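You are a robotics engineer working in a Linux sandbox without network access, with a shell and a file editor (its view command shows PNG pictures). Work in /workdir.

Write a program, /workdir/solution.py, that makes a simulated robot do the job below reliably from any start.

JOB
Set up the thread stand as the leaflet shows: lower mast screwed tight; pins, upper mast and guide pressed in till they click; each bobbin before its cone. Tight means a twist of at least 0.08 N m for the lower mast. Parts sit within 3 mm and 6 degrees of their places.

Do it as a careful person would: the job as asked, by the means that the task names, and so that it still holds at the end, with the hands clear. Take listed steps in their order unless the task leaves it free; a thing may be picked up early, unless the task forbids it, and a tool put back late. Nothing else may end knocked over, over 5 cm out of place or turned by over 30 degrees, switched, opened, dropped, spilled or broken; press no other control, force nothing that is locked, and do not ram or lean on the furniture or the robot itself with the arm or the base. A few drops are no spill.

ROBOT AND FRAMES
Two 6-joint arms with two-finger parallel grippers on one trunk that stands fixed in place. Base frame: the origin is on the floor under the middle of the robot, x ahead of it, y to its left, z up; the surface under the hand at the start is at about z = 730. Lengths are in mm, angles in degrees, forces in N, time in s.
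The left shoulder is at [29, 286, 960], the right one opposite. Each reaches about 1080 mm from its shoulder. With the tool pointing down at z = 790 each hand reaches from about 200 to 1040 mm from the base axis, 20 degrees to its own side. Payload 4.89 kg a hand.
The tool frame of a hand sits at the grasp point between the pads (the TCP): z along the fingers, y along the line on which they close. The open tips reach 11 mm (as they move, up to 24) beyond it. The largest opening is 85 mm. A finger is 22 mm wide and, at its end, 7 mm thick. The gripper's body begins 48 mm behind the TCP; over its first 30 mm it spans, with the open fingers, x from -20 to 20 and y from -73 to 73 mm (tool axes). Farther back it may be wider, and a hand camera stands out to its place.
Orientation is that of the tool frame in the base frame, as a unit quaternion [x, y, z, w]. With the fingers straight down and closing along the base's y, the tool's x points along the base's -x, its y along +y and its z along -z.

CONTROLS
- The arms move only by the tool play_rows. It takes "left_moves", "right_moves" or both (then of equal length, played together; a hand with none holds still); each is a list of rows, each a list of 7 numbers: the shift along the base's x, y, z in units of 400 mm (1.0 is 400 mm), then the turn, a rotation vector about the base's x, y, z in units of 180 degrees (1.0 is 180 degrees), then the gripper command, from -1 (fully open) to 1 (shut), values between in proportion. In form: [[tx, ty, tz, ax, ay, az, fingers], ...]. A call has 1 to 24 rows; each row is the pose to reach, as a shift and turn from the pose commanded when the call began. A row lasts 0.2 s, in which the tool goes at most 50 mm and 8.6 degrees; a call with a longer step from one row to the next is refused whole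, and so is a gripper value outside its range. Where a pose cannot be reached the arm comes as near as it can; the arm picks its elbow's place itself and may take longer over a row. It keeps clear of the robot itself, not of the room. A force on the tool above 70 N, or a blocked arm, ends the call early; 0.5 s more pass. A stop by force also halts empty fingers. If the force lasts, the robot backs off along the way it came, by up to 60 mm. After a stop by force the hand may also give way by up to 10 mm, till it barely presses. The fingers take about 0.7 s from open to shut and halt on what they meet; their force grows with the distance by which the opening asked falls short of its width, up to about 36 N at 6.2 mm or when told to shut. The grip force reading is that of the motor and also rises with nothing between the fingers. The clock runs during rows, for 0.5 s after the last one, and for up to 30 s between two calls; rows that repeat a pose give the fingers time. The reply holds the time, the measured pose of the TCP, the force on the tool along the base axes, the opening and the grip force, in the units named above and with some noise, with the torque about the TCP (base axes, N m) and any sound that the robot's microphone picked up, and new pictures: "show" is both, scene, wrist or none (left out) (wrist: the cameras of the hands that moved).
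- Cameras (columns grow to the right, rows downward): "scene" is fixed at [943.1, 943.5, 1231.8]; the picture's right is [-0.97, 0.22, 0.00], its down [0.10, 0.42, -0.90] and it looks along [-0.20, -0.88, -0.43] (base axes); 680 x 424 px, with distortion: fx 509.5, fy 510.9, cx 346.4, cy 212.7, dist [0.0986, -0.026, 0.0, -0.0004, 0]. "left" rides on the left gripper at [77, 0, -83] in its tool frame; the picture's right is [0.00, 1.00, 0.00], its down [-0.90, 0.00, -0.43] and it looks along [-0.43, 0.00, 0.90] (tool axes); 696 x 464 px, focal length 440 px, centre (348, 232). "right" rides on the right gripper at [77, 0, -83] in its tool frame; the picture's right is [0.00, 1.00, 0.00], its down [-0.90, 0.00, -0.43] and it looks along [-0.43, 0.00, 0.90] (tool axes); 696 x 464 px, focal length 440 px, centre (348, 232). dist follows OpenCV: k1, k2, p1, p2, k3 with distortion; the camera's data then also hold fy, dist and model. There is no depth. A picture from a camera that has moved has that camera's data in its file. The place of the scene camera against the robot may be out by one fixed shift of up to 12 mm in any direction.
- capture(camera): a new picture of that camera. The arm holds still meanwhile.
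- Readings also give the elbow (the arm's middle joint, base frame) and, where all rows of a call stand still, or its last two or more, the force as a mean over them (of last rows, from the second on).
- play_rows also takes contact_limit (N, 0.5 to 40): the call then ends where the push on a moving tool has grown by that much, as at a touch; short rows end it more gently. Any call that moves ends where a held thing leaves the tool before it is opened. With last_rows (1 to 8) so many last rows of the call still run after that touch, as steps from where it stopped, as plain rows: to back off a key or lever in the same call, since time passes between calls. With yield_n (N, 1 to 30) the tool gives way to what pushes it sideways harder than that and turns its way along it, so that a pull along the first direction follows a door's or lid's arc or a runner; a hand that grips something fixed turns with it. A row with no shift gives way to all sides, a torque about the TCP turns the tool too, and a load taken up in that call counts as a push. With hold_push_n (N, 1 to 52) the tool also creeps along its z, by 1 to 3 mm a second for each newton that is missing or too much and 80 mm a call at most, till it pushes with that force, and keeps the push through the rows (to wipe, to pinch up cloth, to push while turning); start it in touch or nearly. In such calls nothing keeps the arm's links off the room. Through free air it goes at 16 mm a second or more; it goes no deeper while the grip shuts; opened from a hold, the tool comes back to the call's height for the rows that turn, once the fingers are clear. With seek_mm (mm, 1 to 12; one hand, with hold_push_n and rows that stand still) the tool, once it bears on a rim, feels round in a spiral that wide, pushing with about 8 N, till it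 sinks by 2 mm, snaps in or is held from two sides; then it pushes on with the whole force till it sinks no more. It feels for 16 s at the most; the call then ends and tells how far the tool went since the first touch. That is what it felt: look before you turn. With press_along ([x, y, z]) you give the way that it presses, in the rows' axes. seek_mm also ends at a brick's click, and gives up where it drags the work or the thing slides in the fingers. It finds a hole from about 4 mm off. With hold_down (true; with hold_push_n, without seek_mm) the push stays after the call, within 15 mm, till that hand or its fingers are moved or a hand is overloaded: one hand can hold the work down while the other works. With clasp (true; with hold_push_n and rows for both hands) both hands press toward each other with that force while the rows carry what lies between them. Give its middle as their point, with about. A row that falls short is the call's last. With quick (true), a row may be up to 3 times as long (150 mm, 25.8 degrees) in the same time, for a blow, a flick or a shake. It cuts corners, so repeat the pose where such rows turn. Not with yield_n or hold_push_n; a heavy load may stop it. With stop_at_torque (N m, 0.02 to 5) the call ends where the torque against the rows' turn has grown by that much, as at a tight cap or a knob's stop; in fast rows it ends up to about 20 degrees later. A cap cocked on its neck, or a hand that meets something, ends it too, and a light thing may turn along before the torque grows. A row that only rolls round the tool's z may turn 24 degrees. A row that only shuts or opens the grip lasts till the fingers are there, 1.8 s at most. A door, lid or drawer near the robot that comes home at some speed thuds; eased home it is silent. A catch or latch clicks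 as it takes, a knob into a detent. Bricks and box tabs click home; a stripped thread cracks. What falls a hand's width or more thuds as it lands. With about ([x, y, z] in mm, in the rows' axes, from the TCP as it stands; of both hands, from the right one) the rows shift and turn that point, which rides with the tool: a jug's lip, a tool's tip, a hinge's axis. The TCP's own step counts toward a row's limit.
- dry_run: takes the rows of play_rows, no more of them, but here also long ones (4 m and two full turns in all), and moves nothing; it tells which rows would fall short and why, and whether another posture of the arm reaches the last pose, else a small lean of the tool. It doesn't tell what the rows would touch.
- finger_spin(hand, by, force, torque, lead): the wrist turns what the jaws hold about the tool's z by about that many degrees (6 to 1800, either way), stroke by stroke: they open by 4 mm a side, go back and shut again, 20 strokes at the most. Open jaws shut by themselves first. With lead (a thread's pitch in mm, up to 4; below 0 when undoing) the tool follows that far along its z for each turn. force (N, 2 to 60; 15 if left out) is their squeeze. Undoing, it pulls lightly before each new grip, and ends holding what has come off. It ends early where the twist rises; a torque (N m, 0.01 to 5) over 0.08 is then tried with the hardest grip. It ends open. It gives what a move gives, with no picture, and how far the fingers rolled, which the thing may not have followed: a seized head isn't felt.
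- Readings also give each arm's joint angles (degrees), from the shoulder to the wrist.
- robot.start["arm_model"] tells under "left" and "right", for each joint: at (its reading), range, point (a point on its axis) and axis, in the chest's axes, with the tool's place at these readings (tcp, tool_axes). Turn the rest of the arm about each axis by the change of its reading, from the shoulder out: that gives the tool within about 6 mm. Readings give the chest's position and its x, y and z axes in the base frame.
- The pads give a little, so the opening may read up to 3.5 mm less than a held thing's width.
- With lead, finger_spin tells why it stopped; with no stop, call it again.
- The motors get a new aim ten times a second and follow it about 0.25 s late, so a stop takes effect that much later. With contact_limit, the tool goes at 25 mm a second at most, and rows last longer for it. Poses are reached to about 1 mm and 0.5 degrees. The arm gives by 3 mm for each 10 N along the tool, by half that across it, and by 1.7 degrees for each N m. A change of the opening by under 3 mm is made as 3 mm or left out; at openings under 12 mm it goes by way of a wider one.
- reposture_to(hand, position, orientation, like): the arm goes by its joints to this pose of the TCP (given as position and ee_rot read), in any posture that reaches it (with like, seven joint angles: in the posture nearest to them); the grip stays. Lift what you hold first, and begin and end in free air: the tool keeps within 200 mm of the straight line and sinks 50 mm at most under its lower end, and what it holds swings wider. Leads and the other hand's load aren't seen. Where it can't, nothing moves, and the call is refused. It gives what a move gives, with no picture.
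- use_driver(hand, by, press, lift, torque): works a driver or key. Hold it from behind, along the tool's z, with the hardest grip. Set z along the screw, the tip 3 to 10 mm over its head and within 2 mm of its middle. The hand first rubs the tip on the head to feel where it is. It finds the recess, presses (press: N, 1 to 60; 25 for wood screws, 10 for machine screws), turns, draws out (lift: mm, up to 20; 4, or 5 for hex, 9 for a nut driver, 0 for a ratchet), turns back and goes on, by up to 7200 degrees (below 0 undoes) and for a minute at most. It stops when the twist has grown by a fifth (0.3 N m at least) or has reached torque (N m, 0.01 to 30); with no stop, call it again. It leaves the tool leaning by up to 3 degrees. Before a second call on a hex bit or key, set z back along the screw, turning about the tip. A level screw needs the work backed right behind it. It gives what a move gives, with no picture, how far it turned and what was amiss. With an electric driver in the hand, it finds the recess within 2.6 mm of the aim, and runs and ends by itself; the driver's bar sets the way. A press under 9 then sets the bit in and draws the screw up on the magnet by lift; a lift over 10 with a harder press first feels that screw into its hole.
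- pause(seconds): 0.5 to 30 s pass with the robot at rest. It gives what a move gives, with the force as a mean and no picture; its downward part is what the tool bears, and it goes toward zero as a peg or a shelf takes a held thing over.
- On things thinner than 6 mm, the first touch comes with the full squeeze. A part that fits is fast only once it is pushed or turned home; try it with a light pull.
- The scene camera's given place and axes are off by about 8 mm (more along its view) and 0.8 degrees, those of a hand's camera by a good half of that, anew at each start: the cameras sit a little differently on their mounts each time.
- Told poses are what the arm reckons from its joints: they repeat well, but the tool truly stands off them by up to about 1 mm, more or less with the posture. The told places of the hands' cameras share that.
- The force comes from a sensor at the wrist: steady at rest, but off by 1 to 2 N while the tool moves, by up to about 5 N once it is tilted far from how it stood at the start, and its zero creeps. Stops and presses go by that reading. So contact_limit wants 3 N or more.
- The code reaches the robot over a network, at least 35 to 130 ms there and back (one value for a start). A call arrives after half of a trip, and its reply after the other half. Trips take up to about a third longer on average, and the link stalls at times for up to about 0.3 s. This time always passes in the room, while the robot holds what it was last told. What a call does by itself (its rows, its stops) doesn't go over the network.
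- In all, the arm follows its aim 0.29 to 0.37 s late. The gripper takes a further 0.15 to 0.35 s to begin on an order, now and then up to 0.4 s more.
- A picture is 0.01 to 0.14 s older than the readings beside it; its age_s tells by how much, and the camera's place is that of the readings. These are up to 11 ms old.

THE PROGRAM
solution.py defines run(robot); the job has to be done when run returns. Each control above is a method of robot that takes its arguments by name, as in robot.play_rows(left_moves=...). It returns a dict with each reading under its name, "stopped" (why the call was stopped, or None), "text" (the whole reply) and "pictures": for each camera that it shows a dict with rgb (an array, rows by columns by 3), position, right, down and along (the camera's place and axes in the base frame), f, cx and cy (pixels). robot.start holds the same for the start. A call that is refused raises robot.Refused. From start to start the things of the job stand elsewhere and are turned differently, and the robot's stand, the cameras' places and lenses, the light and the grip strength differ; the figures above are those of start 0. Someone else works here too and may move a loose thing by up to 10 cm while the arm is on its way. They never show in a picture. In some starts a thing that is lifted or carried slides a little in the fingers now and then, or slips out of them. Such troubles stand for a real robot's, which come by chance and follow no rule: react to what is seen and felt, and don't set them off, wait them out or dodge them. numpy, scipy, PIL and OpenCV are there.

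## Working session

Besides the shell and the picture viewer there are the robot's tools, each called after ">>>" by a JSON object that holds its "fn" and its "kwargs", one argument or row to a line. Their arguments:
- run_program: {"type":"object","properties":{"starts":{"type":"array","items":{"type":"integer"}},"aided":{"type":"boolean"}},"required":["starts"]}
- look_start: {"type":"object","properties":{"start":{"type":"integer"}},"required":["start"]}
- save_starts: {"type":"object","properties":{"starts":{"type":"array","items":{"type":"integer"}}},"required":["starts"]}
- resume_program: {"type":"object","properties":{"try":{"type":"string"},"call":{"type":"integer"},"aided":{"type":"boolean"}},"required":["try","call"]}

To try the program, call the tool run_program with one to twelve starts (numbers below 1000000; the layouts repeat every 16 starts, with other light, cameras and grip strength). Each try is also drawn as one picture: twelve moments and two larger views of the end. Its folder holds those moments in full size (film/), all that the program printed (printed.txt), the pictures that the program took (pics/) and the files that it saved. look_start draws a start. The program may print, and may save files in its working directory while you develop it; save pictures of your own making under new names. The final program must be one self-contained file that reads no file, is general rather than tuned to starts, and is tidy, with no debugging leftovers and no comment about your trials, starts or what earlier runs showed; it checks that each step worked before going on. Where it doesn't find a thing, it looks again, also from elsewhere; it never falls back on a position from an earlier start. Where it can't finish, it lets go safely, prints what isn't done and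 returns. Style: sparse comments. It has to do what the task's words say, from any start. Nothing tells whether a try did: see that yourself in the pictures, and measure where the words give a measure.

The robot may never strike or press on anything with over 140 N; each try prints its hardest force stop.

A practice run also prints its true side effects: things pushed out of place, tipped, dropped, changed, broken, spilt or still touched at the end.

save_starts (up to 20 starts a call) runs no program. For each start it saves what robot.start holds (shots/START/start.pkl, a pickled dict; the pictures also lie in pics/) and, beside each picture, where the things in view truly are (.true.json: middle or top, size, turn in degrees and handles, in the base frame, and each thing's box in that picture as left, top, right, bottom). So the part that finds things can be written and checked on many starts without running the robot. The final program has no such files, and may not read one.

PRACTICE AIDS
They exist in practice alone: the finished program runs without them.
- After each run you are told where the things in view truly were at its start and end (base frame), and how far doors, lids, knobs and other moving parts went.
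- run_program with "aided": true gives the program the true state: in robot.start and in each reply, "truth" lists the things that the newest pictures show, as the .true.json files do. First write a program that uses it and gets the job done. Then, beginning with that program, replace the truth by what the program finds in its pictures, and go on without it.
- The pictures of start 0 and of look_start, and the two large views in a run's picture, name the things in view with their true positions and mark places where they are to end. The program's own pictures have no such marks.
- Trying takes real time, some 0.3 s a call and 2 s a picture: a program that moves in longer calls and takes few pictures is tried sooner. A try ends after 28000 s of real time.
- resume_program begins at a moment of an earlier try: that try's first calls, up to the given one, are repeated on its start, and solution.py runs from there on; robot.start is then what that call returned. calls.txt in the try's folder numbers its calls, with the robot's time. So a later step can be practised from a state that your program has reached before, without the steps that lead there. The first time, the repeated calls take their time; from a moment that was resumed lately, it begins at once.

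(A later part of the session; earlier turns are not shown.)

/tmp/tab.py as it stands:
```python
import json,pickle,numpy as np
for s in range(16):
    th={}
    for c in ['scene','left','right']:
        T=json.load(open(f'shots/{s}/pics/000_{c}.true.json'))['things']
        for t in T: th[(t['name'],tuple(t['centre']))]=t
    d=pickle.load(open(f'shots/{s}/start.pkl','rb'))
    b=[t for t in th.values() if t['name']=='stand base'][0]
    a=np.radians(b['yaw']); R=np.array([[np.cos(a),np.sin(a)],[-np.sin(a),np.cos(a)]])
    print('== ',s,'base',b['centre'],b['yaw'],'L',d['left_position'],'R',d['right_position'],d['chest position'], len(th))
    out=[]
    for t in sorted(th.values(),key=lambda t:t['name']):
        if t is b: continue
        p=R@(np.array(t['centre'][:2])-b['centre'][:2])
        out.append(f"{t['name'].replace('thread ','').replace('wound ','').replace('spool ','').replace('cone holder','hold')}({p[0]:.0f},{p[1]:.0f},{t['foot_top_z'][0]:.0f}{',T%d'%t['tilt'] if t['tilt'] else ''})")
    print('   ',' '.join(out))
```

```bash
mkdir -p /workdir/dev && cd /workdir && cat > dev/xlib.py <<'E'
import numpy as np, cv2, pickle, json
from scipy.spatial.transform import Rotation as Rot

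def unit(v):
    v=np.asarray(v,float); return v/np.linalg.norm(v)
def down(yaw):
    return (Rot.from_euler('z',yaw,degrees=True)*Rot.from_quat([0,1,0,0])).as_matrix()
CAM_P=np.array([77.,0,-83]); CAM_R=np.array([[0,1,0],[-0.9031,0,-0.4295],[-0.4295,0,0.9031]]).T
def look_pose(eye,target,downhint):
    al=unit(np.array(target,float)-eye); d=np.array(downhint,float); d=unit(d-al*(d@al)); r=np.cross(d,al)
    R=np.c_[r,d,al]@CAM_R.T
    R=Rot.from_matrix(R).as_matrix()
    return np.array(eye,float)-R@CAM_P,R
class X:
    def __init__(s,robot):
        s.r=robot; s.last=robot.start
        s.p={h:np.array(robot.start[h+'_position'],float) for h in('left','right')}
        s.R={h:Rot.from_quat(robot.start[h+'_ee_rot']).as_matrix() for h in('left','right')}
        s.g={h:1-2*robot.start[h+'_opening']/85 if robot.start[h+'_opening']<84 else -1 for h in('left','right')}
        s.n=0
    def move(s,h,p=None,R=None,g=None,step=45,hold=0,**kw):
        p=s.p[h] if p is None else np.array(p,float); R=s.R[h] if R is None else R
        if g is not None: s.g[h]=g
        dp=p-s.p[h]; rv=Rot.from_matrix(R@s.R[h].T).as_rotvec()
        n=max(1,int(np.ceil(np.linalg.norm(dp)/step)),int(np.ceil(np.degrees(np.linalg.norm(rv))/8)))
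        k=0
        while k<n:
            m=min(24-hold,n-k)
            rows=[list(dp*(i+1)/n/400)+list(rv*(i+1)/n/np.pi)+[s.g[h]] for i in range(m)]
            k+=m
            if k==n: rows+= [rows[-1]]*hold
            s.last=s.r.play_rows(**{h+'_moves':[[float(v) for v in r] for r in rows]},**kw)
            if s.last['stopped']: break
        s.p[h]=p; s.R[h]=R
        e=np.linalg.norm(np.array(s.last[h+'_position'])-p)
        if s.last['stopped'] or e>3:
            print('MOVE',h,p.round(1),'err',round(e,1),s.last['stopped']); print(s.last['text'])
            s.sync(h)
        return s.last
    def sync(s,h):
        s.p[h]=np.array(s.last[h+'_position'],float); s.R[h]=Rot.from_quat(s.last[h+'_ee_rot']).as_matrix()
    def snap(s,h,name):
        r=s.r.capture(camera=h); s.last=r
        pickle.dump(r,open(name+'.pkl','wb'))
        cv2.imwrite(name+'.png',r['pictures'][h]['rgb'][:,:,::-1])
        return r
E
cat > dev/e1.py <<'E'
def run(robot):
    x=X(robot)
    print(json.dumps(robot.start.get('truth'))[:300])
    a=np.radians(-135); B=np.array([725,124,0.]); ex=np.array([np.cos(a),np.sin(a),0]); ey=np.array([-np.sin(a),np.cos(a),0]); ez=np.array([0,0,1.])
    W=lambda u,v,z:B+u*ex+v*ey+z*ez
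    x.move('left',[450,450,1100])
    print(x.last['text'])
    h='right'
    p,R=look_pose(W(0,0,1130),W(0,290,850),ey+ez); x.move(h,p,R); r=x.snap(h,'leaf_all'); print(r['text'])
    for i,(u,v,z) in enumerate([(-100,330,920),(100,330,920),(100,260,820),(-100,260,820)]):
        t=W(u,v,z); p,R=look_pose(t+230*unit(-0.7*ey+0.7*ez),t,ey+ez); x.move(h,p,R); x.snap(h,'leaf_%d'%i)
    for i,(u,v,z) in enumerate([(0,0,750),(280,140,800),(280,-30,750)]):
        t=W(u,v,z); p,R=look_pose(t+240*unit(-0.55*ey+0.8*ez),t,ey+ez); x.move(h,[x.p[h][0],x.p[h][1],1000]);x.move(h,[p[0],p[1],1000],R); x.move(h,p,R); r=x.snap(h,'part_%d'%i)
        print([ (t['name'],t['centre'],t['size']) for t in (r['truth']['things'] if isinstance(r['truth'],dict) else r['truth'])])
E
cat dev/xlib.py dev/e1.py > solution.py
```

```text
(no output)
```

>>> {"fn": "run_program", "kwargs": {
  "starts": [0],
  "aided": true
}}

```text
start 0: the program ran to its end; ended at 24 s after 23 calls; force stops 0; side effects: none; picture: runs/002_start0/film.png
truly, at the start (base frame, mm): stand base middle [725.0, 124.0, 754.0], turned -135.0 degrees; cone holder middle [840.0, 263.0, 759.0], turned -131.0 degrees; red thread cone middle [515.0, -262.0, 786.0], turned -139.0 degrees; spool cap middle [471.0, 97.0, 740.0], turned -7.0 degrees; red wound bobbin middle [866.0, 81.0, 745.0], turned -135.0 degrees; cone holder middle [996.0, 401.0, 759.0], turned 120.0 degrees; cream thread cone middle [857.0, 386.0, 786.0], turned -113.0 degrees; spool cap middle [634.0, 230.0, 749.0], turned -163.0 degrees; cream wound bobbin middle [762.0, -32.0, 745.0], turned -150.0 degrees; cone holder middle [561.0, 136.0, 759.0], turned -40.0 degrees; teal thread cone middle [899.0, 227.0, 786.0],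 turned 45.0 degrees; spool cap middle [721.0, 288.0, 749.0], turned -56.0 degrees; teal wound bobbin middle [750.0, -78.0, 745.0], turned -18.0 degrees; spool pin middle [1040.0, 240.0, 802.0], turned -135.0 degrees; spool pin middle [1001.0, 201.0, 802.0], turned -135.0 degrees; spool pin middle [962.0, 162.0, 802.0], turned -135.0 degrees
truly, at the end (base frame, mm): stand base middle [725.0, 124.0, 754.0], turned -135.0 degrees; cone holder middle [840.0, 263.0, 759.0], turned -131.0 degrees; red thread cone middle [515.0, -262.0, 786.0], turned -139.0 degrees; spool cap middle [471.0, 97.0, 740.0], turned -7.0 degrees; red wound bobbin middle [866.0, 81.0, 745.0], turned -135.0 degrees; cone holder middle [996.0, 401.0, 759.0], turned 120.0 degrees; cream thread cone middle [857.0, 386.0, 786.0], turned -113.0 degrees; spool cap middle [634.0, 230.0, 749.0], turned -163.0 degrees; cream wound bobbin middle [762.0, -32.0, 745.0], turned -150.0 degrees; cone holder middle [561.0, 136.0, 759.0], turned -40.0 degrees; teal thread cone middle [899.0, 227.0, 786.0], turned 45.0 degrees; spool cap middle [721.0, 288.0, 749.0], turned -56.0 degrees; teal wound bobbin middle [750.0, -78.0, 745.0], turned -18.0 degrees; spool pin middle [1040.0, 240.0, 802.0], turned -135.0 degrees; spool pin middle [1001.0, 201.0, 802.0], turned -135.0 degrees; spool pin middle [962.0, 162.0, 802.0], turned -135.0 degrees
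ap', [634.0, 230.0, 749.0], [27.0, 28.0, 21.0]), ('cream wound bobbin', [762.0, -32.0, 745.0], [20.0, 21.0, 12.0]), ('cone holder', [561.0, 136.0, 759.0], [48.0, 48.0, 40.0]), ('teal thread cone', [899.0, 227.0, 786.0], [54.0, 54.0, 95.0]), ('spool cap', [721.0, 288.0, 749.0], [27.0, 28.0, 21.0]), ('teal wound bobbin', [750.0, -78.0, 745.0], [20.0, 21.0, 12.0]), ('spool pin', [1040.0, 240.0, 802.0], [8.0, 8.0, 126.0]), ('spool pin', [1001.0, 201.0, 802.0], [8.0, 8.0, 126.0]), ('spool pin', [962.0, 162.0, 802.0], [8.0, 8.0, 126.0])]
[('stand base', [725.0, 124.0, 754.0], [246.0, 146.0, 31.0]), ('cone holder', [840.0, 263.0, 759.0], [48.0, 48.0, 40.0]), ('red thread cone', [515.0, -262.0, 786.0], [54.0, 54.0, 95.0]), ('spool cap', [471.0, 97.0, 740.0], [27.0, 28.0, 21.0]), ('red wound bobbin', [866.0, 81.0, 745.0], [20.0, 21.0, 12.0]), ('cone holder', [996.0, 401.0, 759.0], [48.0, 48.0, 40.0]), ('cream thread cone', [857.0, 386.0, 786.0], [54.0, 54.0, 95.0]), ('spool cap', [634.0, 230.0, 749.0], [27.0, 28.0, 21.0]), ('cream wound bobbin', [762.0, -32.0, 745.0], [20.0, 21.0, 12.0]), ('cone holder', [561.0, 136.0, 759.0], [48.0, 48.0, 40.0]), ('teal thread cone', [899.0, 227.0, 786.0], [54.0, 54.0, 95.0]), ('spool cap', [721.0, 288.0, 749.0], [27.0, 28.0, 21.0]), ('teal wound bobbin', [750.0, -78.0, 745.0], [20.0, 21.0, 12.0]), ('spool pin', [1040.0, 240.0, 802.0], [8.0, 8.0, 126.0]), ('spool pin', [1001.0, 201.0, 802.0], [8.0, 8.0, 126.0]), ('spool pin', [962.0, 162.0, 802.0], [8.0, 8.0, 126.0])]
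[('stand base', [725.0, 124.0, 754.0], [246.0, 146.0, 31.0]), ('cone holder', [840.0, 263.0, 759.0], [48.0, 48.0, 40.0]), ('red thread cone', [515.0, -262.0, 786.0], [54.0, 54.0, 95.0]), ('spool cap', [471.0, 97.0, 740.0], [27.0, 28.0, 21.0]), ('red wound bobbin', [866.0, 81.0, 745.0], [20.0, 21.0, 12.0]), ('cone holder', [996.0, 401.0, 759.0], [48.0, 48.0, 40.0]), ('cream thread cone', [857.0, 386.0, 786.0], [54.0, 54.0, 95.0]), ('spool cap', [634.0, 230.0, 749.0], [27.0, 28.0, 21.0]), ('cream wound bobbin', [762.0, -32.0, 745.0], [20.0, 21.0, 12.0]), ('cone holder', [561.0, 136.0, 759.0], [48.0, 48.0, 40.0]), ('teal thread cone', [899.0, 227.0, 786.0], [54.0, 54.0, 95.0]), ('spool cap', [721.0, 288.0, 749.0], [27.0, 28.0, 21.0]), ('teal wound bobbin', [750.0, -78.0, 745.0], [20.0, 21.0, 12.0]), ('spool pin', [1040.0, 240.0, 802.0], [8.0, 8.0, 126.0]), ('spool pin', [1001.0, 201.0, 802.0], [8.0, 8.0, 126.0]), ('spool pin', [962.0, 162.0, 802.0], [8.0, 8.0, 126.0])]
```

```bash
cd /workdir; ls runs/002_start0 runs/002_start0/pics; cut -c1-300 runs/002_start0/printed.txt | head -70; cat runs/002_start0/calls.txt | cut -c1-200 | head
cat > dev/mont.py <<'E'
import sys,cv2,numpy as np
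def mont(out,files,cols=2,scale=1.0):
    ims=[cv2.imread(f) if isinstance(f,str) else f for f in files]
    ims=[cv2.resize(i,None,fx=scale,fy=scale,interpolation=cv2.INTER_CUBIC if scale>1 else cv2.INTER_AREA) for i in ims]
    h=max(i.shape[0] for i in ims); w=max(i.shape[1] for i in ims)
    rows=(len(ims)+cols-1)//cols
    M=np.zeros((rows*h,cols*w,3),np.uint8)
    for k,i in enumerate(ims): M[k//cols*h:k//cols*h+i.shape[0],k%cols*w:k%cols*w+i.shape[1]]=i
    cv2.imwrite(out,M)
if __name__=='__main__':
    mont(sys.argv[1],sys.argv[4:],int(sys.argv[2]),float(sys.argv[3]))
E
python3 - <<'E'
import sys; sys.path.insert(0,'dev')
from mont import *
d='runs/002_start0/'
mont('/tmp/a.png',[cv2.imread(d+f'leaf_{i}.png')[::-1,::-1] for i in (0,1,3,2)],2,1.3)
mont('/tmp/b.png',[cv2.imread(d+f'{i}.png')[::-1,::-1] for i in ('leaf_all','part_0','part_1','part_2')],2,1.2)
E
```

```text
runs/002_start0:
calls.txt
film
film.png
leaf_0.pkl
leaf_0.png
leaf_1.pkl
leaf_1.png
leaf_2.pkl
leaf_2.png
leaf_3.pkl
leaf_3.png
leaf_all.pkl
leaf_all.png
part_0.pkl
part_0.png
part_1.pkl
part_1.png
part_2.pkl
part_2.png
pics
printed.txt
solution.py

runs/002_start0/pics:
000_left.json
000_left.png
000_right.json
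000_right.png
000_scene.json
000_scene.png
003_right.json
003_right.png
006_right.json
006_right.png
008_right.json
008_right.png
010_right.json
010_right.png
013_right.json
013_right.png
017_right.json
017_right.png
022_right.json
022_right.png
027_right.json
027_right.png
[{"name": "stand base", "centre": [725.0, 124.0, 754.0], "size": [246.0, 146.0, 31.0], "yaw": -135.0, "tilt": 0, "foot_top_z": [739.0, 770.0]}, {"name": "cone holder", "centre": [840.0, 263.0, 759.0], "size": [48.0, 48.0, 40.0], "yaw": -131.0, "tilt": 0, "foot_top_z": [739.0, 779.0]}, {"name": "red 
time_s: 2.2
left_position: [449.5, 450.1, 1100.4]
left_ee_rot: [0.0, 1.0, -0.002, 0.001]
left_ft_force: [0.1, 0.0, 0.1]
left_ft_torque: [0.02, 0.0, 0.0]
left_opening: 85.2
left_gripper_force: 0.1
left_joint angles: [-24.6, -17.1, 0.0, 110.5, 93.5, 89.8, -24.6]
left_elbow: [-51.0, 361.9, 1366.0]
right_position: [582.4, -181.0, 1075.6]
right_ee_rot: [0.0, 1.0, 0.0, -0.001]
right_ft_force: [0.0, -0.5, -0.1]
right_ft_torque: [0.07, 0.0, 0.01]
right_opening: 85.2
right_gripper_force: 0.0
right_joint angles: [11.1, 9.7, 0.0, 89.3, 98.9, 90.0, 11.1]
right_elbow: [128.8, -398.9, 1378.8]
left joints allow a turn about the tool's z of: [150.0, -200.0]
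chest position: [-0.1, -0.0, 959.9]
chest axes: [[1.0, 0.0001, 0.0], [-0.0001, 1.0, 0.0], [0.0, 0.0, 1.0]]
MOVE right [ 796.6   52.4 1079.3] err 4.2 None
time_s: 4.7
left_position: [449.7, 450.5, 1100.3]
left_ee_rot: [0.0, 1.0, 0.0, 0.0]
left_ft_force: [0.4, 0.3, -0.1]
left_ft_torque: [-0.04, 0.05, 0.0]
left_opening: 85.2
left_gripper_force: 0.1
left_joint angles: [-24.5, -17.0, 0.0, 110.5, 93.5, 90.0, -24.5]
left_elbow: [-49.8, 362.1, 1366.3]
right_position: [793.4, 49.9, 1078.3]
right_ee_rot: [0.37, 0.912, -0.066, 0.164]
right_ft_force: [0.2, -1.6, -0.8]
right_ft_torque: [0.18, 0.02, 0.04]
right_opening: 85.2
right_gripper_force: 0.0
right_joint angles: [29.1, 65.2, 0.0, 1.3, 72.7, 109.5, 72.2]
right_elbow: [394.1, -226.0, 1138.0]
right hand out of reach, approached as far as the arm can: row 8 (row 8: joint 3 at its end (1 is at the shoulder); short by 5.0 mm and 1.0 degrees)
right joints allow a turn about the tool's z of: [100.0, -240.0]
chest position: [0.0, -0.0, 959.9]
chest axes: [[1.0, 0.0001, -0.0001], [-0.0001, 1.0, 0.0], [0.0001, 0.0, 1.0]]
taken
MOVE right [ 985.     5.4 1030.2] err 197.8 None
time_s: 5.7
left_position: [449.7, 450.2, 1100.4]
left_ee_rot: [0.0, 1.0, 0.0, 0.0]
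left_ft_force: [0.3, 0.5, 0.2]
left_ft_torque: [-0.06, 0.03, -0.01]
left_opening: 85.2
left_gripper_force: 0.0
left_joint angles: [-24.5, -17.0, 0.0, 110.5, 93.5, 90.0, -24.5]
left_elbow: [-49.8, 362.1, 1366.3]
right_position: [797.3, 47.2, 1076.6]
right_ee_rot: [0.369, 0.912, -0.066, 0.165]
right_ft_force: [0.1, -1.7, -1.1]
right_ft_torque: [0.19, -0.02, 0.06]
right_opening: 85.2
right_gripper_force: 0.0
right_joint angles: [28.9, 65.4, 0.0, 1.2, 73.0, 109.5, 71.9]
right_elbow: [394.9, -227.1, 1136.9]
right hand out of reach, approached as far as the arm can: row 1 (row 1: joint 3 at its end (1 is at the shoulder); short by 36.0 mm and 0.0 degrees)
right joints allow a turn about the tool's z of: [100.0, -240.0]
chest position: [-0.1, -0.0, 959.9]
chest axes: [[1.0, 0.0, 0.0], [0.0, 1.0, 0.0], [0.0, 0.0, 1.0]]
MOVE right [935.5  54.9 930.2] err 71.4 None
time_s: 11.0
left_position: [449.7, 450.4, 1100.4]
left_ee_rot: [0.0, 1.0, 0.0, 0.0]
1 2.2 s play_rows
2 4.7 s play_rows
3 4.7 s capture
4 5.7 s play_rows
5 5.7 s capture
6 7.7 s play_rows
7 7.8 s capture
8 9.1 s play_rows
9 9.2 s capture
10 11.0 s play_rows
```

View /tmp/a.png

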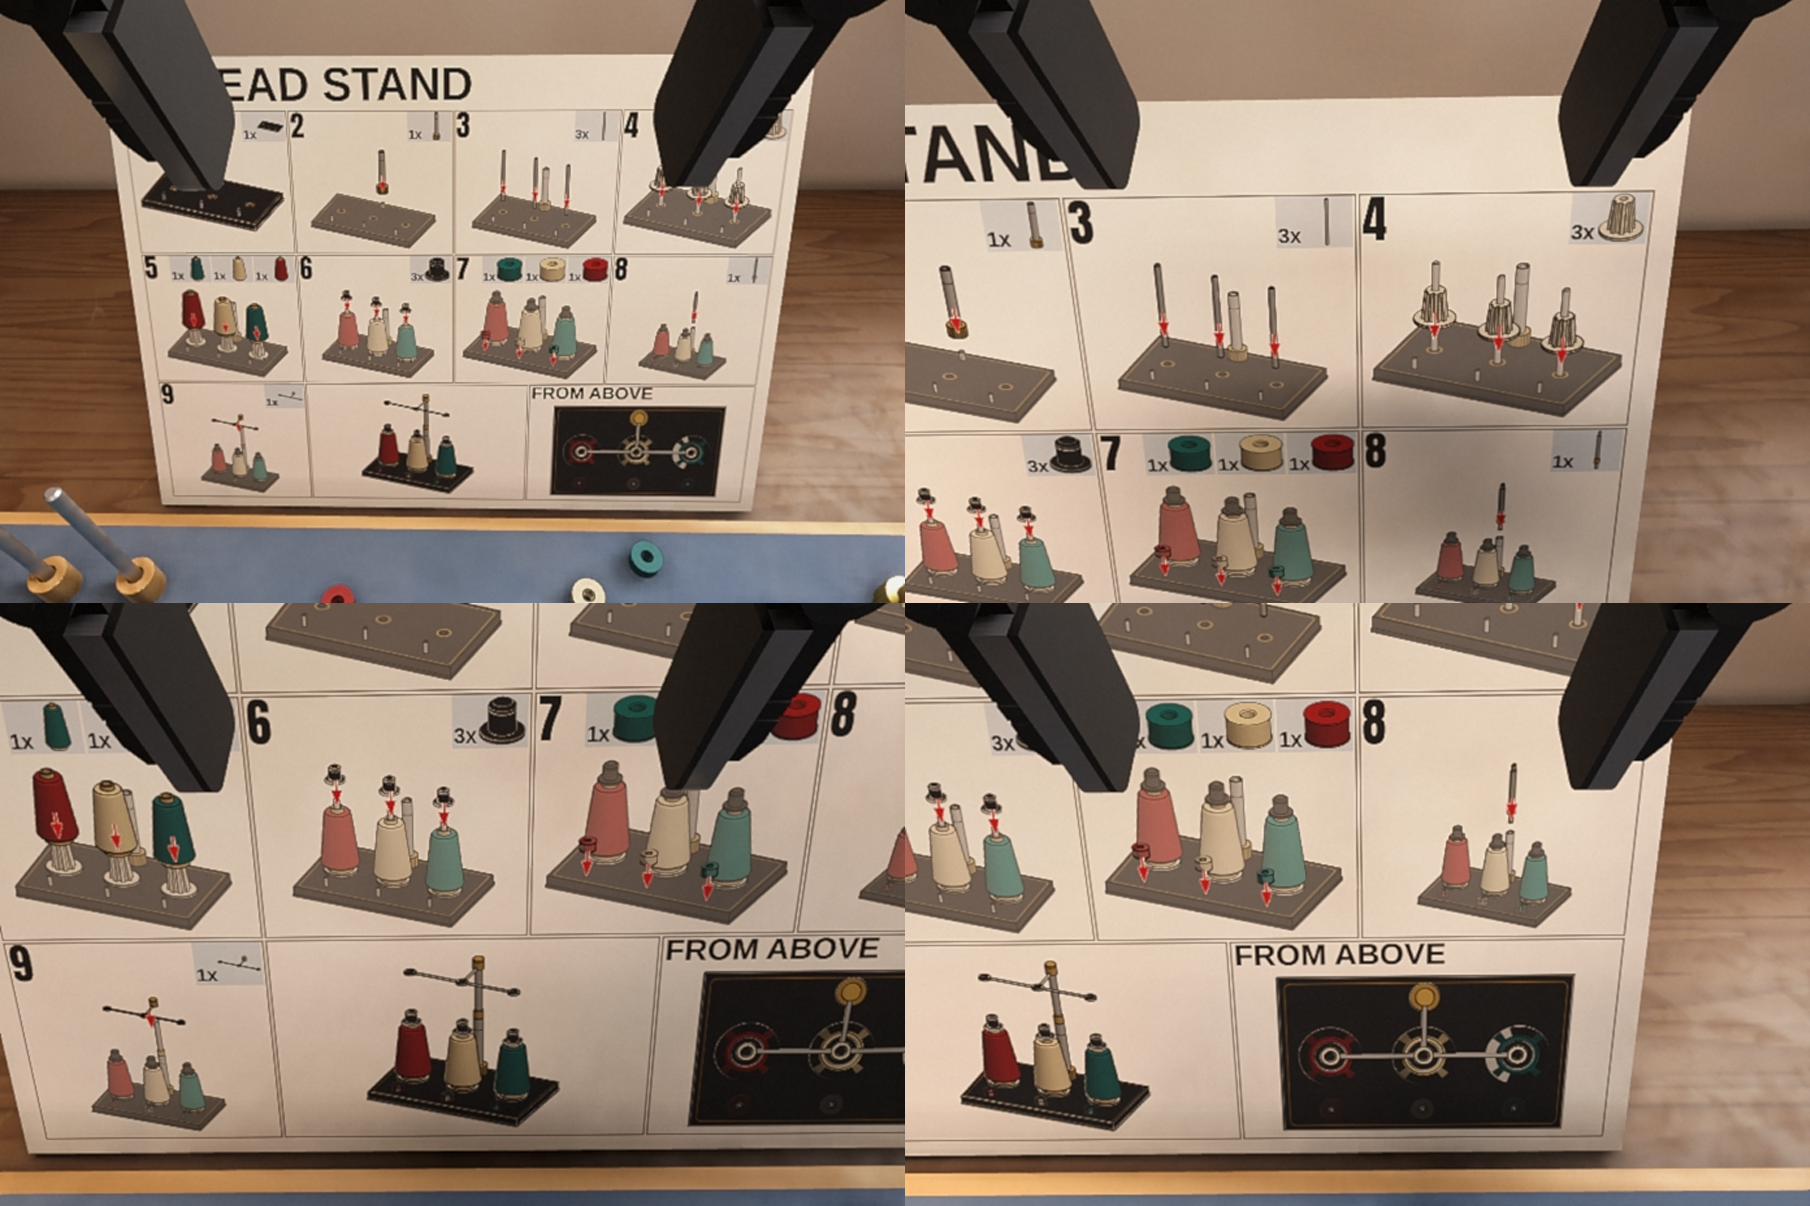

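View /tmp/b.png

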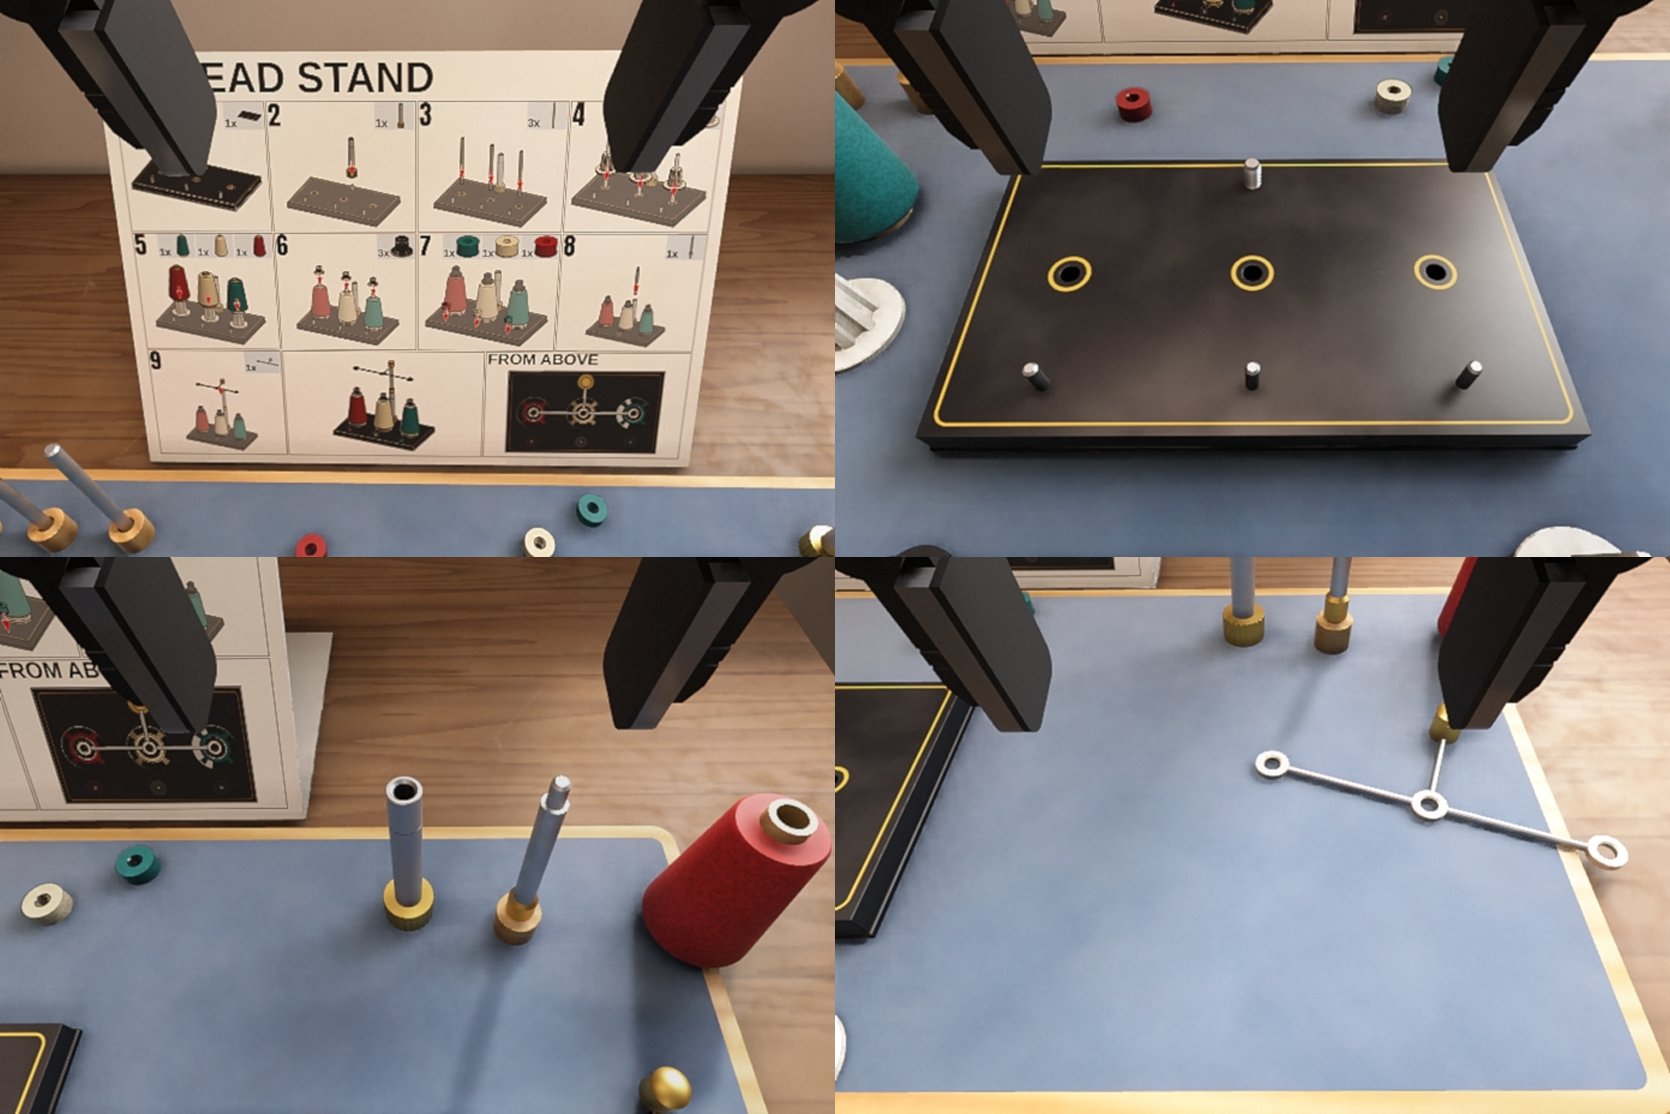

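>>> {"fn": "save_starts", "kwargs": {
  "starts": [16,17,18,29,32,45,100,101,102,103,1000,1001,50003,50004,777777,999999]
}}

```text
shots/16: start.pkl, pics/000_scene.true.json, pics/000_right.true.json, pics/000_left.true.json
shots/17: start.pkl, pics/000_scene.true.json, pics/000_right.true.json, pics/000_left.true.json
shots/18: start.pkl, pics/000_scene.true.json, pics/000_right.true.json, pics/000_left.true.json
shots/29: start.pkl, pics/000_scene.true.json, pics/000_right.true.json, pics/000_left.true.json
shots/32: start.pkl, pics/000_scene.true.json, pics/000_right.true.json, pics/000_left.true.json
shots/45: start.pkl, pics/000_scene.true.json, pics/000_right.true.json, pics/000_left.true.json
shots/100: start.pkl, pics/000_scene.true.json, pics/000_right.true.json, pics/000_left.true.json
shots/101: start.pkl, pics/000_scene.true.json, pics/000_right.true.json, pics/000_left.true.json
shots/102: start.pkl, pics/000_scene.true.json, pics/000_right.true.json, pics/000_left.true.json
shots/103: start.pkl, pics/000_scene.true.json, pics/000_right.true.json, pics/000_left.true.json
shots/1000: start.pkl, pics/000_scene.true.json, pics/000_right.true.json, pics/000_left.true.json
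shots/1001: start.pkl, pics/000_scene.true.json, pics/000_right.true.json, pics/000_left.true.json
shots/50003: start.pkl, pics/000_scene.true.json, pics/000_right.true.json, pics/000_left.true.json
shots/50004: start.pkl, pics/000_scene.true.json, pics/000_right.true.json, pics/000_left.true.json
shots/777777: start.pkl, pics/000_scene.true.json, pics/000_right.true.json, pics/000_left.true.json
shots/999999: start.pkl, pics/000_scene.true.json, pics/000_right.true.json, pics/000_left.true.json
```

```bash
cd /workdir; sed -i 's/for s in range(16)/for s in [16,17,29,45,100,1000,777777,999999]/' /tmp/tab.py; python3 /tmp/tab.py; cat > /tmp/lf.py <<'E'
import sys; sys.path.insert(0,'/workdir/dev')
from mont import *
import json,pickle,os
ims=[];hs=[]
for s in sorted(int(i) for i in os.listdir('shots')):
    d=pickle.load(open(f'shots/{s}/start.pkl','rb')); c=d['pictures']['scene']
    b=json.load(open(f'shots/{s}/pics/000_scene.true.json'))['things'][0]
    a=np.radians(b['yaw']); ex=np.array([np.cos(a),np.sin(a),0]); ey=np.array([-np.sin(a),np.cos(a),0]); B=np.array(b['centre'][:2]+[0])
    U,V=np.meshgrid(np.linspace(-220,220,200),np.linspace(330,0,150))
    P=B+U[...,None]*ex+(200+V[...,None]*0.6)*ey+(735+V[...,None]*0.8)*np.array([0,0,1])
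    Q=(P-c['position'])@np.c_[c['right'],c['down'],c['along']]
    q=Q[...,:2]/Q[...,2:]; r2=(q**2).sum(-1,keepdims=True); q=q*(1+c['dist'][0]*r2+c['dist'][1]*r2**2)
    im=cv2.remap(c['rgb'][:,:,::-1].copy(),(q[...,0]*c['f']+c['cx']).astype('f4'),(q[...,1]*c['fy']+c['cy']).astype('f4'),cv2.INTER_CUBIC)
    cv2.putText(im,str(s),(2,12),0,0.45,(255,0,0),1); ims.append(im)
    hs.append(d['pictures']['right' if b['yaw']>-100 else 'left']['rgb'][:,:,::-1].copy())
    if s in(0,1,2,3,4,5): print(s,{k:(v['f'],v['cx'],v['cy'],v.get('dist'),v['rgb'].shape) for k,v in d['pictures'].items()})
mont('/tmp/a.png',ims,8,1.0)
mont('/tmp/b.png',hs[:30],6,0.4)
E
python3 /tmp/lf.py
```

```text
==  16 base [725.0, 124.0, 754.0] -135.0 L [629.0, 333.2, 1042.4] R [526.6, -191.5, 1026.8] [-0.2, -0.1, 960.0] 16
    hold(-180,-17,739) hold(-387,-4,739) hold(107,-124,739) cream cone(-279,-92,739) cream bobbin(84,136,739) red cone(421,124,739) red bobbin(-69,130,739) cap(199,-161,730) cap(-11,-139,739) cap(-113,-119,739) pin(-305,141,739) pin(-250,141,739) pin(-194,141,739) teal cone(-196,50,739) teal bobbin(125,161,739)
==  17 base [424.0, 554.0, 754.0] -90.0 L [206.1, 924.3, 1040.3] R [383.3, 62.9, 1079.9] [-0.0, -0.1, 960.0] 16
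    hold(-182,-25,739) hold(-391,29,739) hold(-356,103,739) cream cone(-43,-131,739) cream bobbin(50,130,739) red cone(149,133,739) red bobbin(-70,130,739) cap(334,183,739) cap(-155,-81,739) cap(65,-150,729,T27) pin(-305,140,739) pin(-250,140,739) pin(-195,140,739) teal cone(-191,77,739) teal bobbin(-10,130,739)
==  29 base [725.0, 53.0, 754.0] -135.0 L [646.1, 321.6, 1016.3] R [616.6, -219.2, 1044.6] [-0.2, 0.1, 960.2] 16
    hold(-182,-25,739) hold(-137,-110,739) hold(-320,-74,739) cream cone(-31,-123,739) cream bobbin(-146,49,739) red cone(339,255,713,T96) red bobbin(107,121,739) cap(193,132,739) cap(281,185,739) cap(120,-165,730) pin(-305,139,739) pin(-250,140,739) pin(-195,140,739) teal cone(-214,60,739) teal bobbin(-10,130,739)
==  45 base [725.0, 53.0, 754.0] -135.0 L [579.1, 254.0, 1029.9] R [636.2, -286.7, 1029.3] [0.1, 0.0, 960.1] 16
    hold(-182,-25,739) hold(-137,-110,739) hold(-320,-74,739) cream cone(-31,-123,739) cream bobbin(-146,49,739) red cone(339,255,713,T96) red bobbin(107,121,739) cap(193,132,739) cap(281,185,739) cap(120,-165,730) pin(-305,139,739) pin(-250,140,739) pin(-195,140,739) teal cone(-214,60,739) teal bobbin(-10,130,739)
==  100 base [375.0, 600.0, 754.0] -90.0 L [207.3, 918.2, 1078.8] R [560.7, 7.6, 1019.3] [-0.0, 0.1, 960.0] 16
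    hold(-182,-25,739) hold(-332,-90,739) hold(-238,-114,739) cream cone(-336,32,739) cream bobbin(127,102,739) red cone(282,280,730) red bobbin(81,169,739) cap(-94,-114,739) cap(341,197,727,T38) cap(63,-165,730) pin(-305,140,739) pin(-250,140,739) pin(-195,140,739) teal cone(-199,81,739) teal bobbin(-10,130,739)
==  1000 base [725.0, 53.0, 754.0] -135.0 L [642.0, 158.8, 1021.6] R [673.8, -421.4, 1061.8] [-0.1, 0.1, 960.0] 16
    hold(-182,-25,739) hold(-297,54,739) hold(-217,-153,728,T16) cream cone(-381,64,739) cream bobbin(99,107,739) red cone(212,151,739) red bobbin(115,155,739) cap(380,59,739) cap(-45,-109,739) cap(360,-47,739) pin(-304,140,739) pin(-250,140,739) pin(-195,140,739) teal cone(-186,73,739) teal bobbin(-10,130,739)
==  777777 base [424.0, 554.0, 754.0] -90.0 L [207.4, 913.6, 1075.3] R [560.2, 16.0, 1023.7] [-0.1, -0.0, 960.0] 16
    hold(-182,-25,739) hold(-391,29,739) hold(-356,103,739) cream cone(-43,-131,739) cream bobbin(50,130,739) red cone(149,133,739) red bobbin(-70,130,739) cap(334,183,739) cap(-155,-81,739) cap(65,-150,729,T27) pin(-305,140,739) pin(-250,140,739) pin(-195,140,739) teal cone(-191,77,739) teal bobbin(-10,130,739)
==  999999 base [425.0, 550.0, 754.0] -90.0 L [351.0, 886.3, 986.8] R [468.7, 73.4, 1020.4] [0.0, -0.1, 960.1] 16
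    hold(-182,-25,739) hold(-269,275,730) hold(-286,-132,739) cream cone(-362,172,739) cream bobbin(84,167,739) red cone(192,85,739) red bobbin(-161,163,739) cap(196,-122,739) cap(242,188,739) cap(-91,-162,730) pin(-305,140,739) pin(-250,140,739) pin(-195,140,739) teal cone(-191,86,739) teal bobbin(-10,130,739)
0 {'scene': (509.5, 346.4, 212.7, array([ 0.0986, -0.026 ,  0.    , -0.0004,  0.    ]), (424, 680, 3)), 'right': (439.6, 348.0, 232.0, None, (464, 696, 3)), 'left': (439.6, 348.0, 232.0, None, (464, 696, 3))}
1 {'scene': (554.6, 346.4, 212.7, array([ 0.0986, -0.026 ,  0.    , -0.0004,  0.    ]), (424, 680, 3)), 'right': (439.6, 348.0, 232.0, None, (464, 696, 3)), 'left': (439.6, 348.0, 232.0, None, (464, 696, 3))}
2 {'scene': (509.9, 346.4, 212.7, array([ 0.0986, -0.026 ,  0.    , -0.0004,  0.    ]), (424, 680, 3)), 'right': (439.6, 348.0, 232.0, None, (464, 696, 3)), 'left': (439.6, 348.0, 232.0, None, (464, 696, 3))}
3 {'scene': (554.6, 346.4, 212.7, array([ 0.0986, -0.026 ,  0.    , -0.0004,  0.    ]), (424, 680, 3)), 'right': (439.6, 348.0, 232.0, None, (464, 696, 3)), 'left': (439.6, 348.0, 232.0, None, (464, 696, 3))}
4 {'scene': (554.6, 346.4, 212.7, array([ 0.0986, -0.026 ,  0.    , -0.0004,  0.    ]), (424, 680, 3)), 'right': (439.6, 348.0, 232.0, None, (464, 696, 3)), 'left': (439.6, 348.0, 232.0, None, (464, 696, 3))}
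5 {'scene': (525.1, 346.4, 212.7, array([ 0.0986, -0.026 ,  0.    , -0.0004,  0.    ]), (424, 680, 3)), 'right': (439.6, 348.0, 232.0, None, (464, 696, 3)), 'left': (439.6, 348.0, 232.0, None, (464, 696, 3))}
```

View /tmp/a.png

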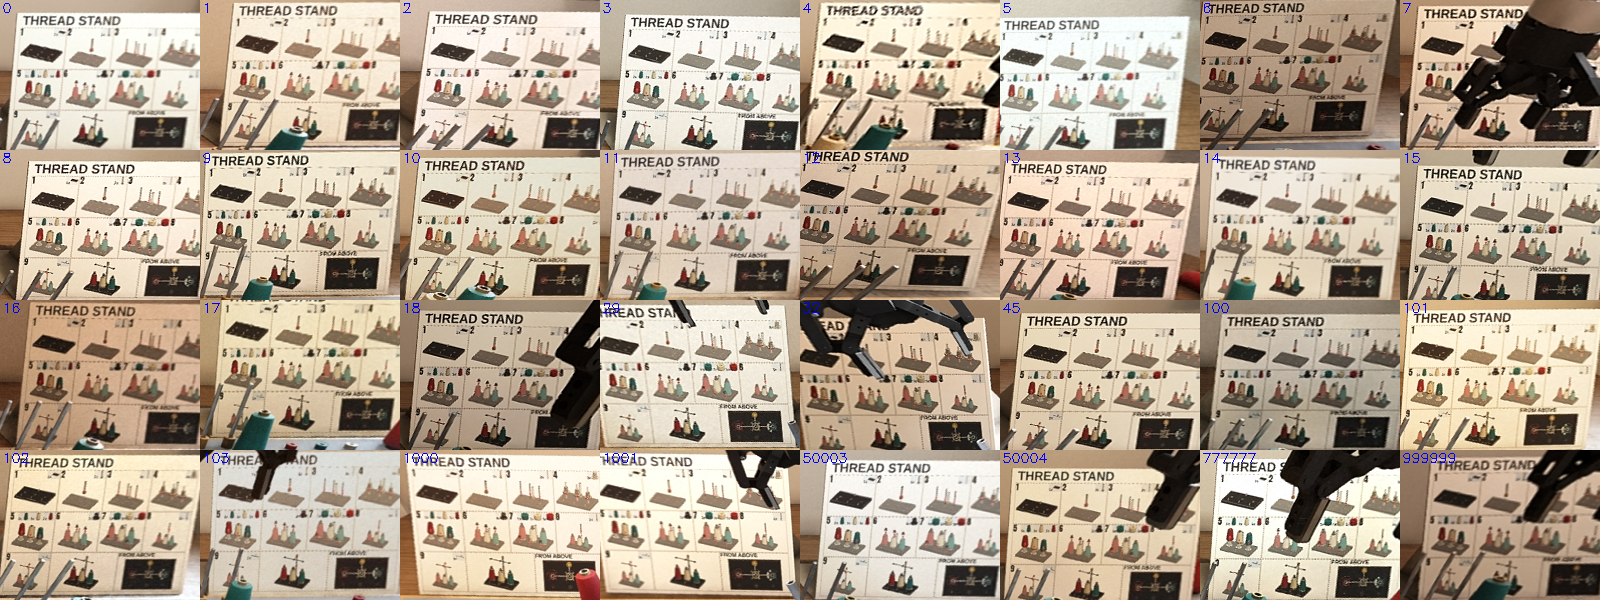

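View /tmp/b.png

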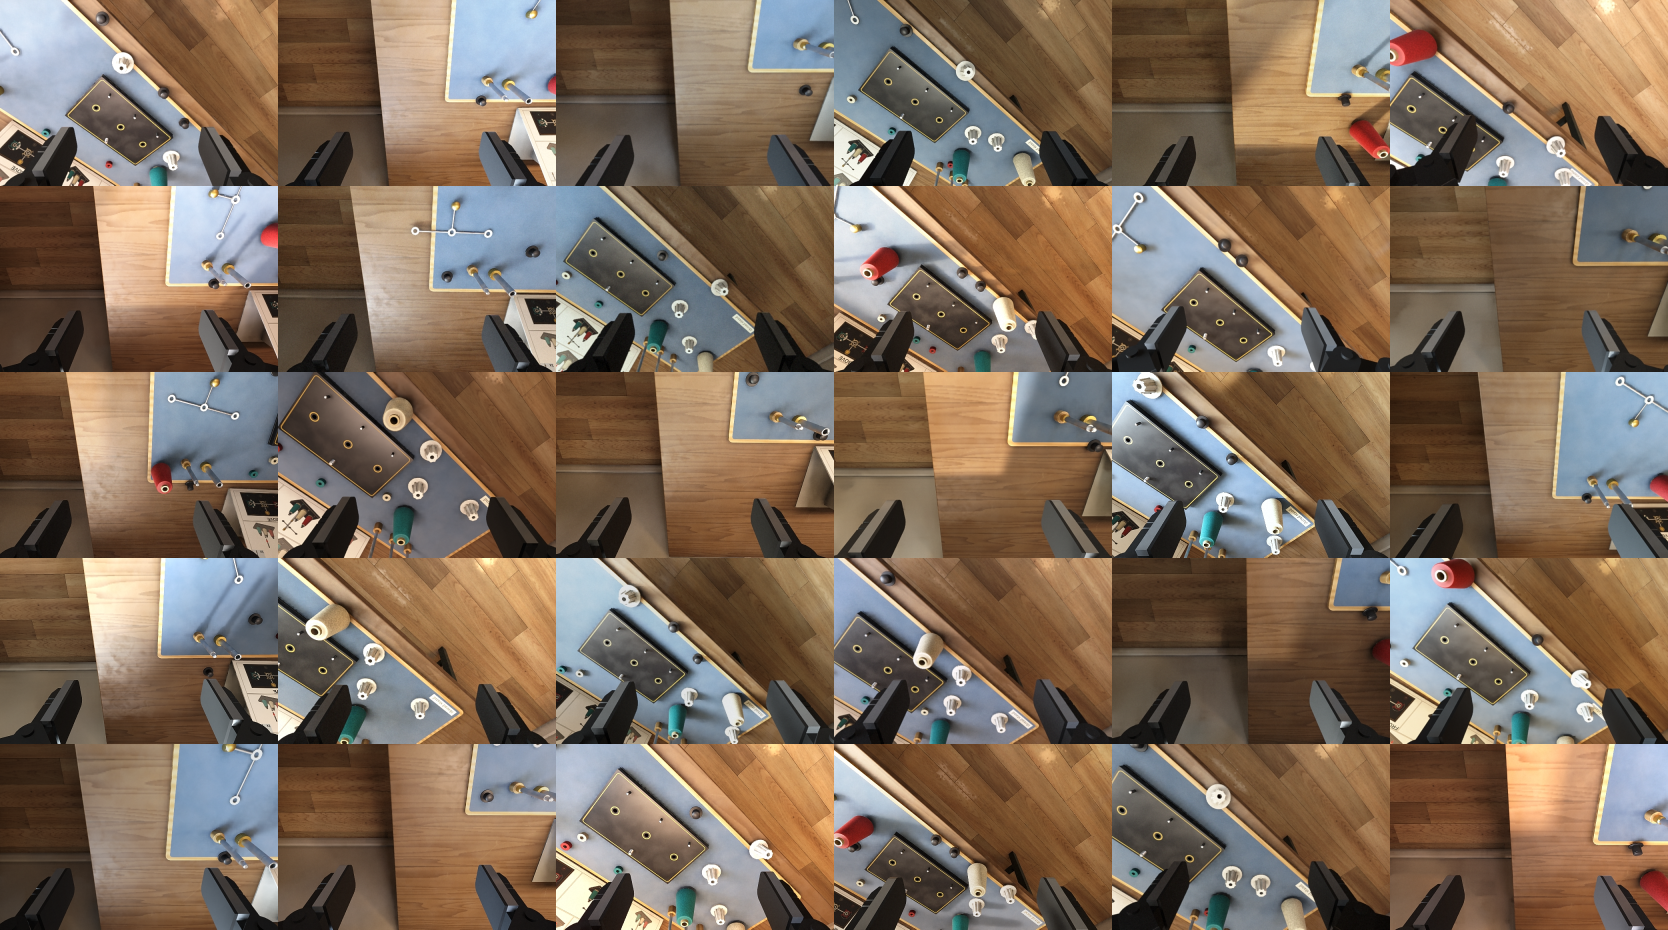

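```bash
cd /workdir && cat >> dev/xlib.py <<'E'
M=np.diag([1.,-1,1])
def ik(h,p,R):
    p=np.array(p,float)
    if h=='right': p=M@p; R=M@R@M
    z=R[:,2]; W=p-242.1*z-[60,420,960]; d=np.hypot(*W[:2])
    if d<150: return None
    ph=np.arctan2(W[1],W[0])+np.arcsin(134/d); er=np.array([np.cos(ph),np.sin(ph),0]); el=np.array([-er[1],er[0],0])
    a5=unit(np.cross(z,el)); w=W-100*a5; r,hh=w@er,w[2]
    c=(r*r+hh*hh-425**2-392**2)/(2*425*392)
    if abs(c)>1: return None
    q4=np.arccos(c); q2=np.arctan2(r,hh)-np.arctan2(392*np.sin(q4),425+392*c)
    q5=q2+q4+np.arctan2(a5[2],a5@er); q6=np.pi/2+np.arcsin(z@el)
    q7=np.arctan2(np.cross(-a5,R[:,0])@-z,-a5@R[:,0])
    return np.degrees([-ph,q2,0,q4,q5,q6,q7])
def ori(yaw,tilt=0):
    return (Rot.from_euler('z',yaw,degrees=True)*Rot.from_euler('y',-tilt,degrees=True)*Rot.from_quat([0,1,0,0])).as_matrix()
def view_pose(t,yaw,tilt,dist,off=12):
    R=ori(yaw,tilt); a=np.radians(25.4-off); d=R@np.array([-np.sin(a),0,np.cos(a)])
    return np.array(t,float)-dist*d-R@CAM_P,R
def goto(x,h,p,R,zs=1000):
    q=ik(h,p,R)
    if q is None or q[3]<8 or abs(q[6])>172: print('skip',np.round(p),q); return False
    if x.p[h][2]<zs-1:
        up=x.p[h].copy(); up[2]=zs
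        if ik(h,up,x.R[h]) is not None: x.move(h,up)
    top=np.array([p[0],p[1],max(zs,p[2])])
    if ik(h,top,R) is None: top=np.array(p)
    q0=ik(h,x.p[h],x.R[h])
    if abs(q0[6]-q[6])>120:
        q1=(q0[6]+q[6])/2; mid=(x.p[h]+top)/2
        best=min(range(-180,180,5),key=lambda y: abs(ik(h,mid,ori(y))[6]-q1) if ik(h,mid,ori(y)) is not None else 999)
        x.move(h,mid,ori(best))
    x.move(h,top,R); x.move(h,p,R,hold=2); return True
E
cat > dev/e2.py <<'E'
def run(robot):
    x=X(robot)
    a=np.radians(-135); B=np.array([725,124,0.]); ex=np.array([np.cos(a),np.sin(a),0]); ey=np.array([-np.sin(a),np.cos(a),0]); ez=np.array([0,0,1.])
    W=lambda u,v,z:B+u*ex+v*ey+z*ez
    x.move('right',[350,-560,1100])
    h='left'; k=0
    for yaw,tilt,dist,off in [(-45,0,300,12),(-45,-25,350,0),(-45,20,280,10),(0,0,260,15),(45,0,260,15),(100,0,260,15),(130,-20,280,5),(45,-25,300,10),(-45,-35,280,5),(-100,0,260,15),(-150,0,260,15),(-150,-25,260,5),(-45,-15,450,5)]:
        if goto(x,h,*view_pose(W(0,0,755),yaw,tilt,dist,off),zs=940):
            r=x.snap(h,'cal_%02d'%k); k+=1
            print(np.round(ik(h,x.p[h],x.R[h]),1),r['left_joint angles'])
    for name,u,v,z,yaw,tilt,dist in [('hole',0,0,755,-45,-10,150),('stud',0,58,762,-45,10,150),('peg',0,-50,760,-45,10,150),
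        ('holdA',107,-124,765,-45,0,150),('holdB',107,-124,765,-45,25,150),('holdC',107,-124,765,-45,-20,160),
        ('capA',-11,-139,750,-45,0,150),('capB',-11,-139,750,-45,30,150),('capC',-11,-139,750,-45,-20,150),
        ('bobA',84,136,745,-45,-10,160),('bobB',84,136,745,-45,15,200),
        ('coneA',-279,-92,800,0,0,200),('coneB',-279,-92,790,0,35,190),
        ('pinA',-195,140,815,-30,20,230),('pinB',-195,140,865,-30,10,150),
        ('mastA',230,140,800,-75,25,200),('mastB',230,140,840,-75,0,150),('umastA',285,140,800,-75,30,200),('umastB',285,140,850,-75,10,150),('umastC',285,140,850,-95,-10,150),
        ('guideA',340,0,750,-45,0,230),('guideB',340,0,750,-85,30,220),('guideC',340,0,750,-140,25,220),('guideD',340,0,750,-45,-25,260)]:
        if goto(x,h,*view_pose(W(u,v,z),yaw,tilt,dist,5),zs=950): x.snap(h,name)
    goto(x,h,*view_pose(W(230,-40,740),-45,0,200,-15),zs=950)
    for w in (85,70,55,40,25,10,0):
        x.move(h,g=1-2*w/85,hold=5); r=x.snap(h,'fing_%02d'%w); print(w,r['left_opening'])
E
cat dev/xlib.py dev/e2.py > solution.py
```

```text
(no output)
```

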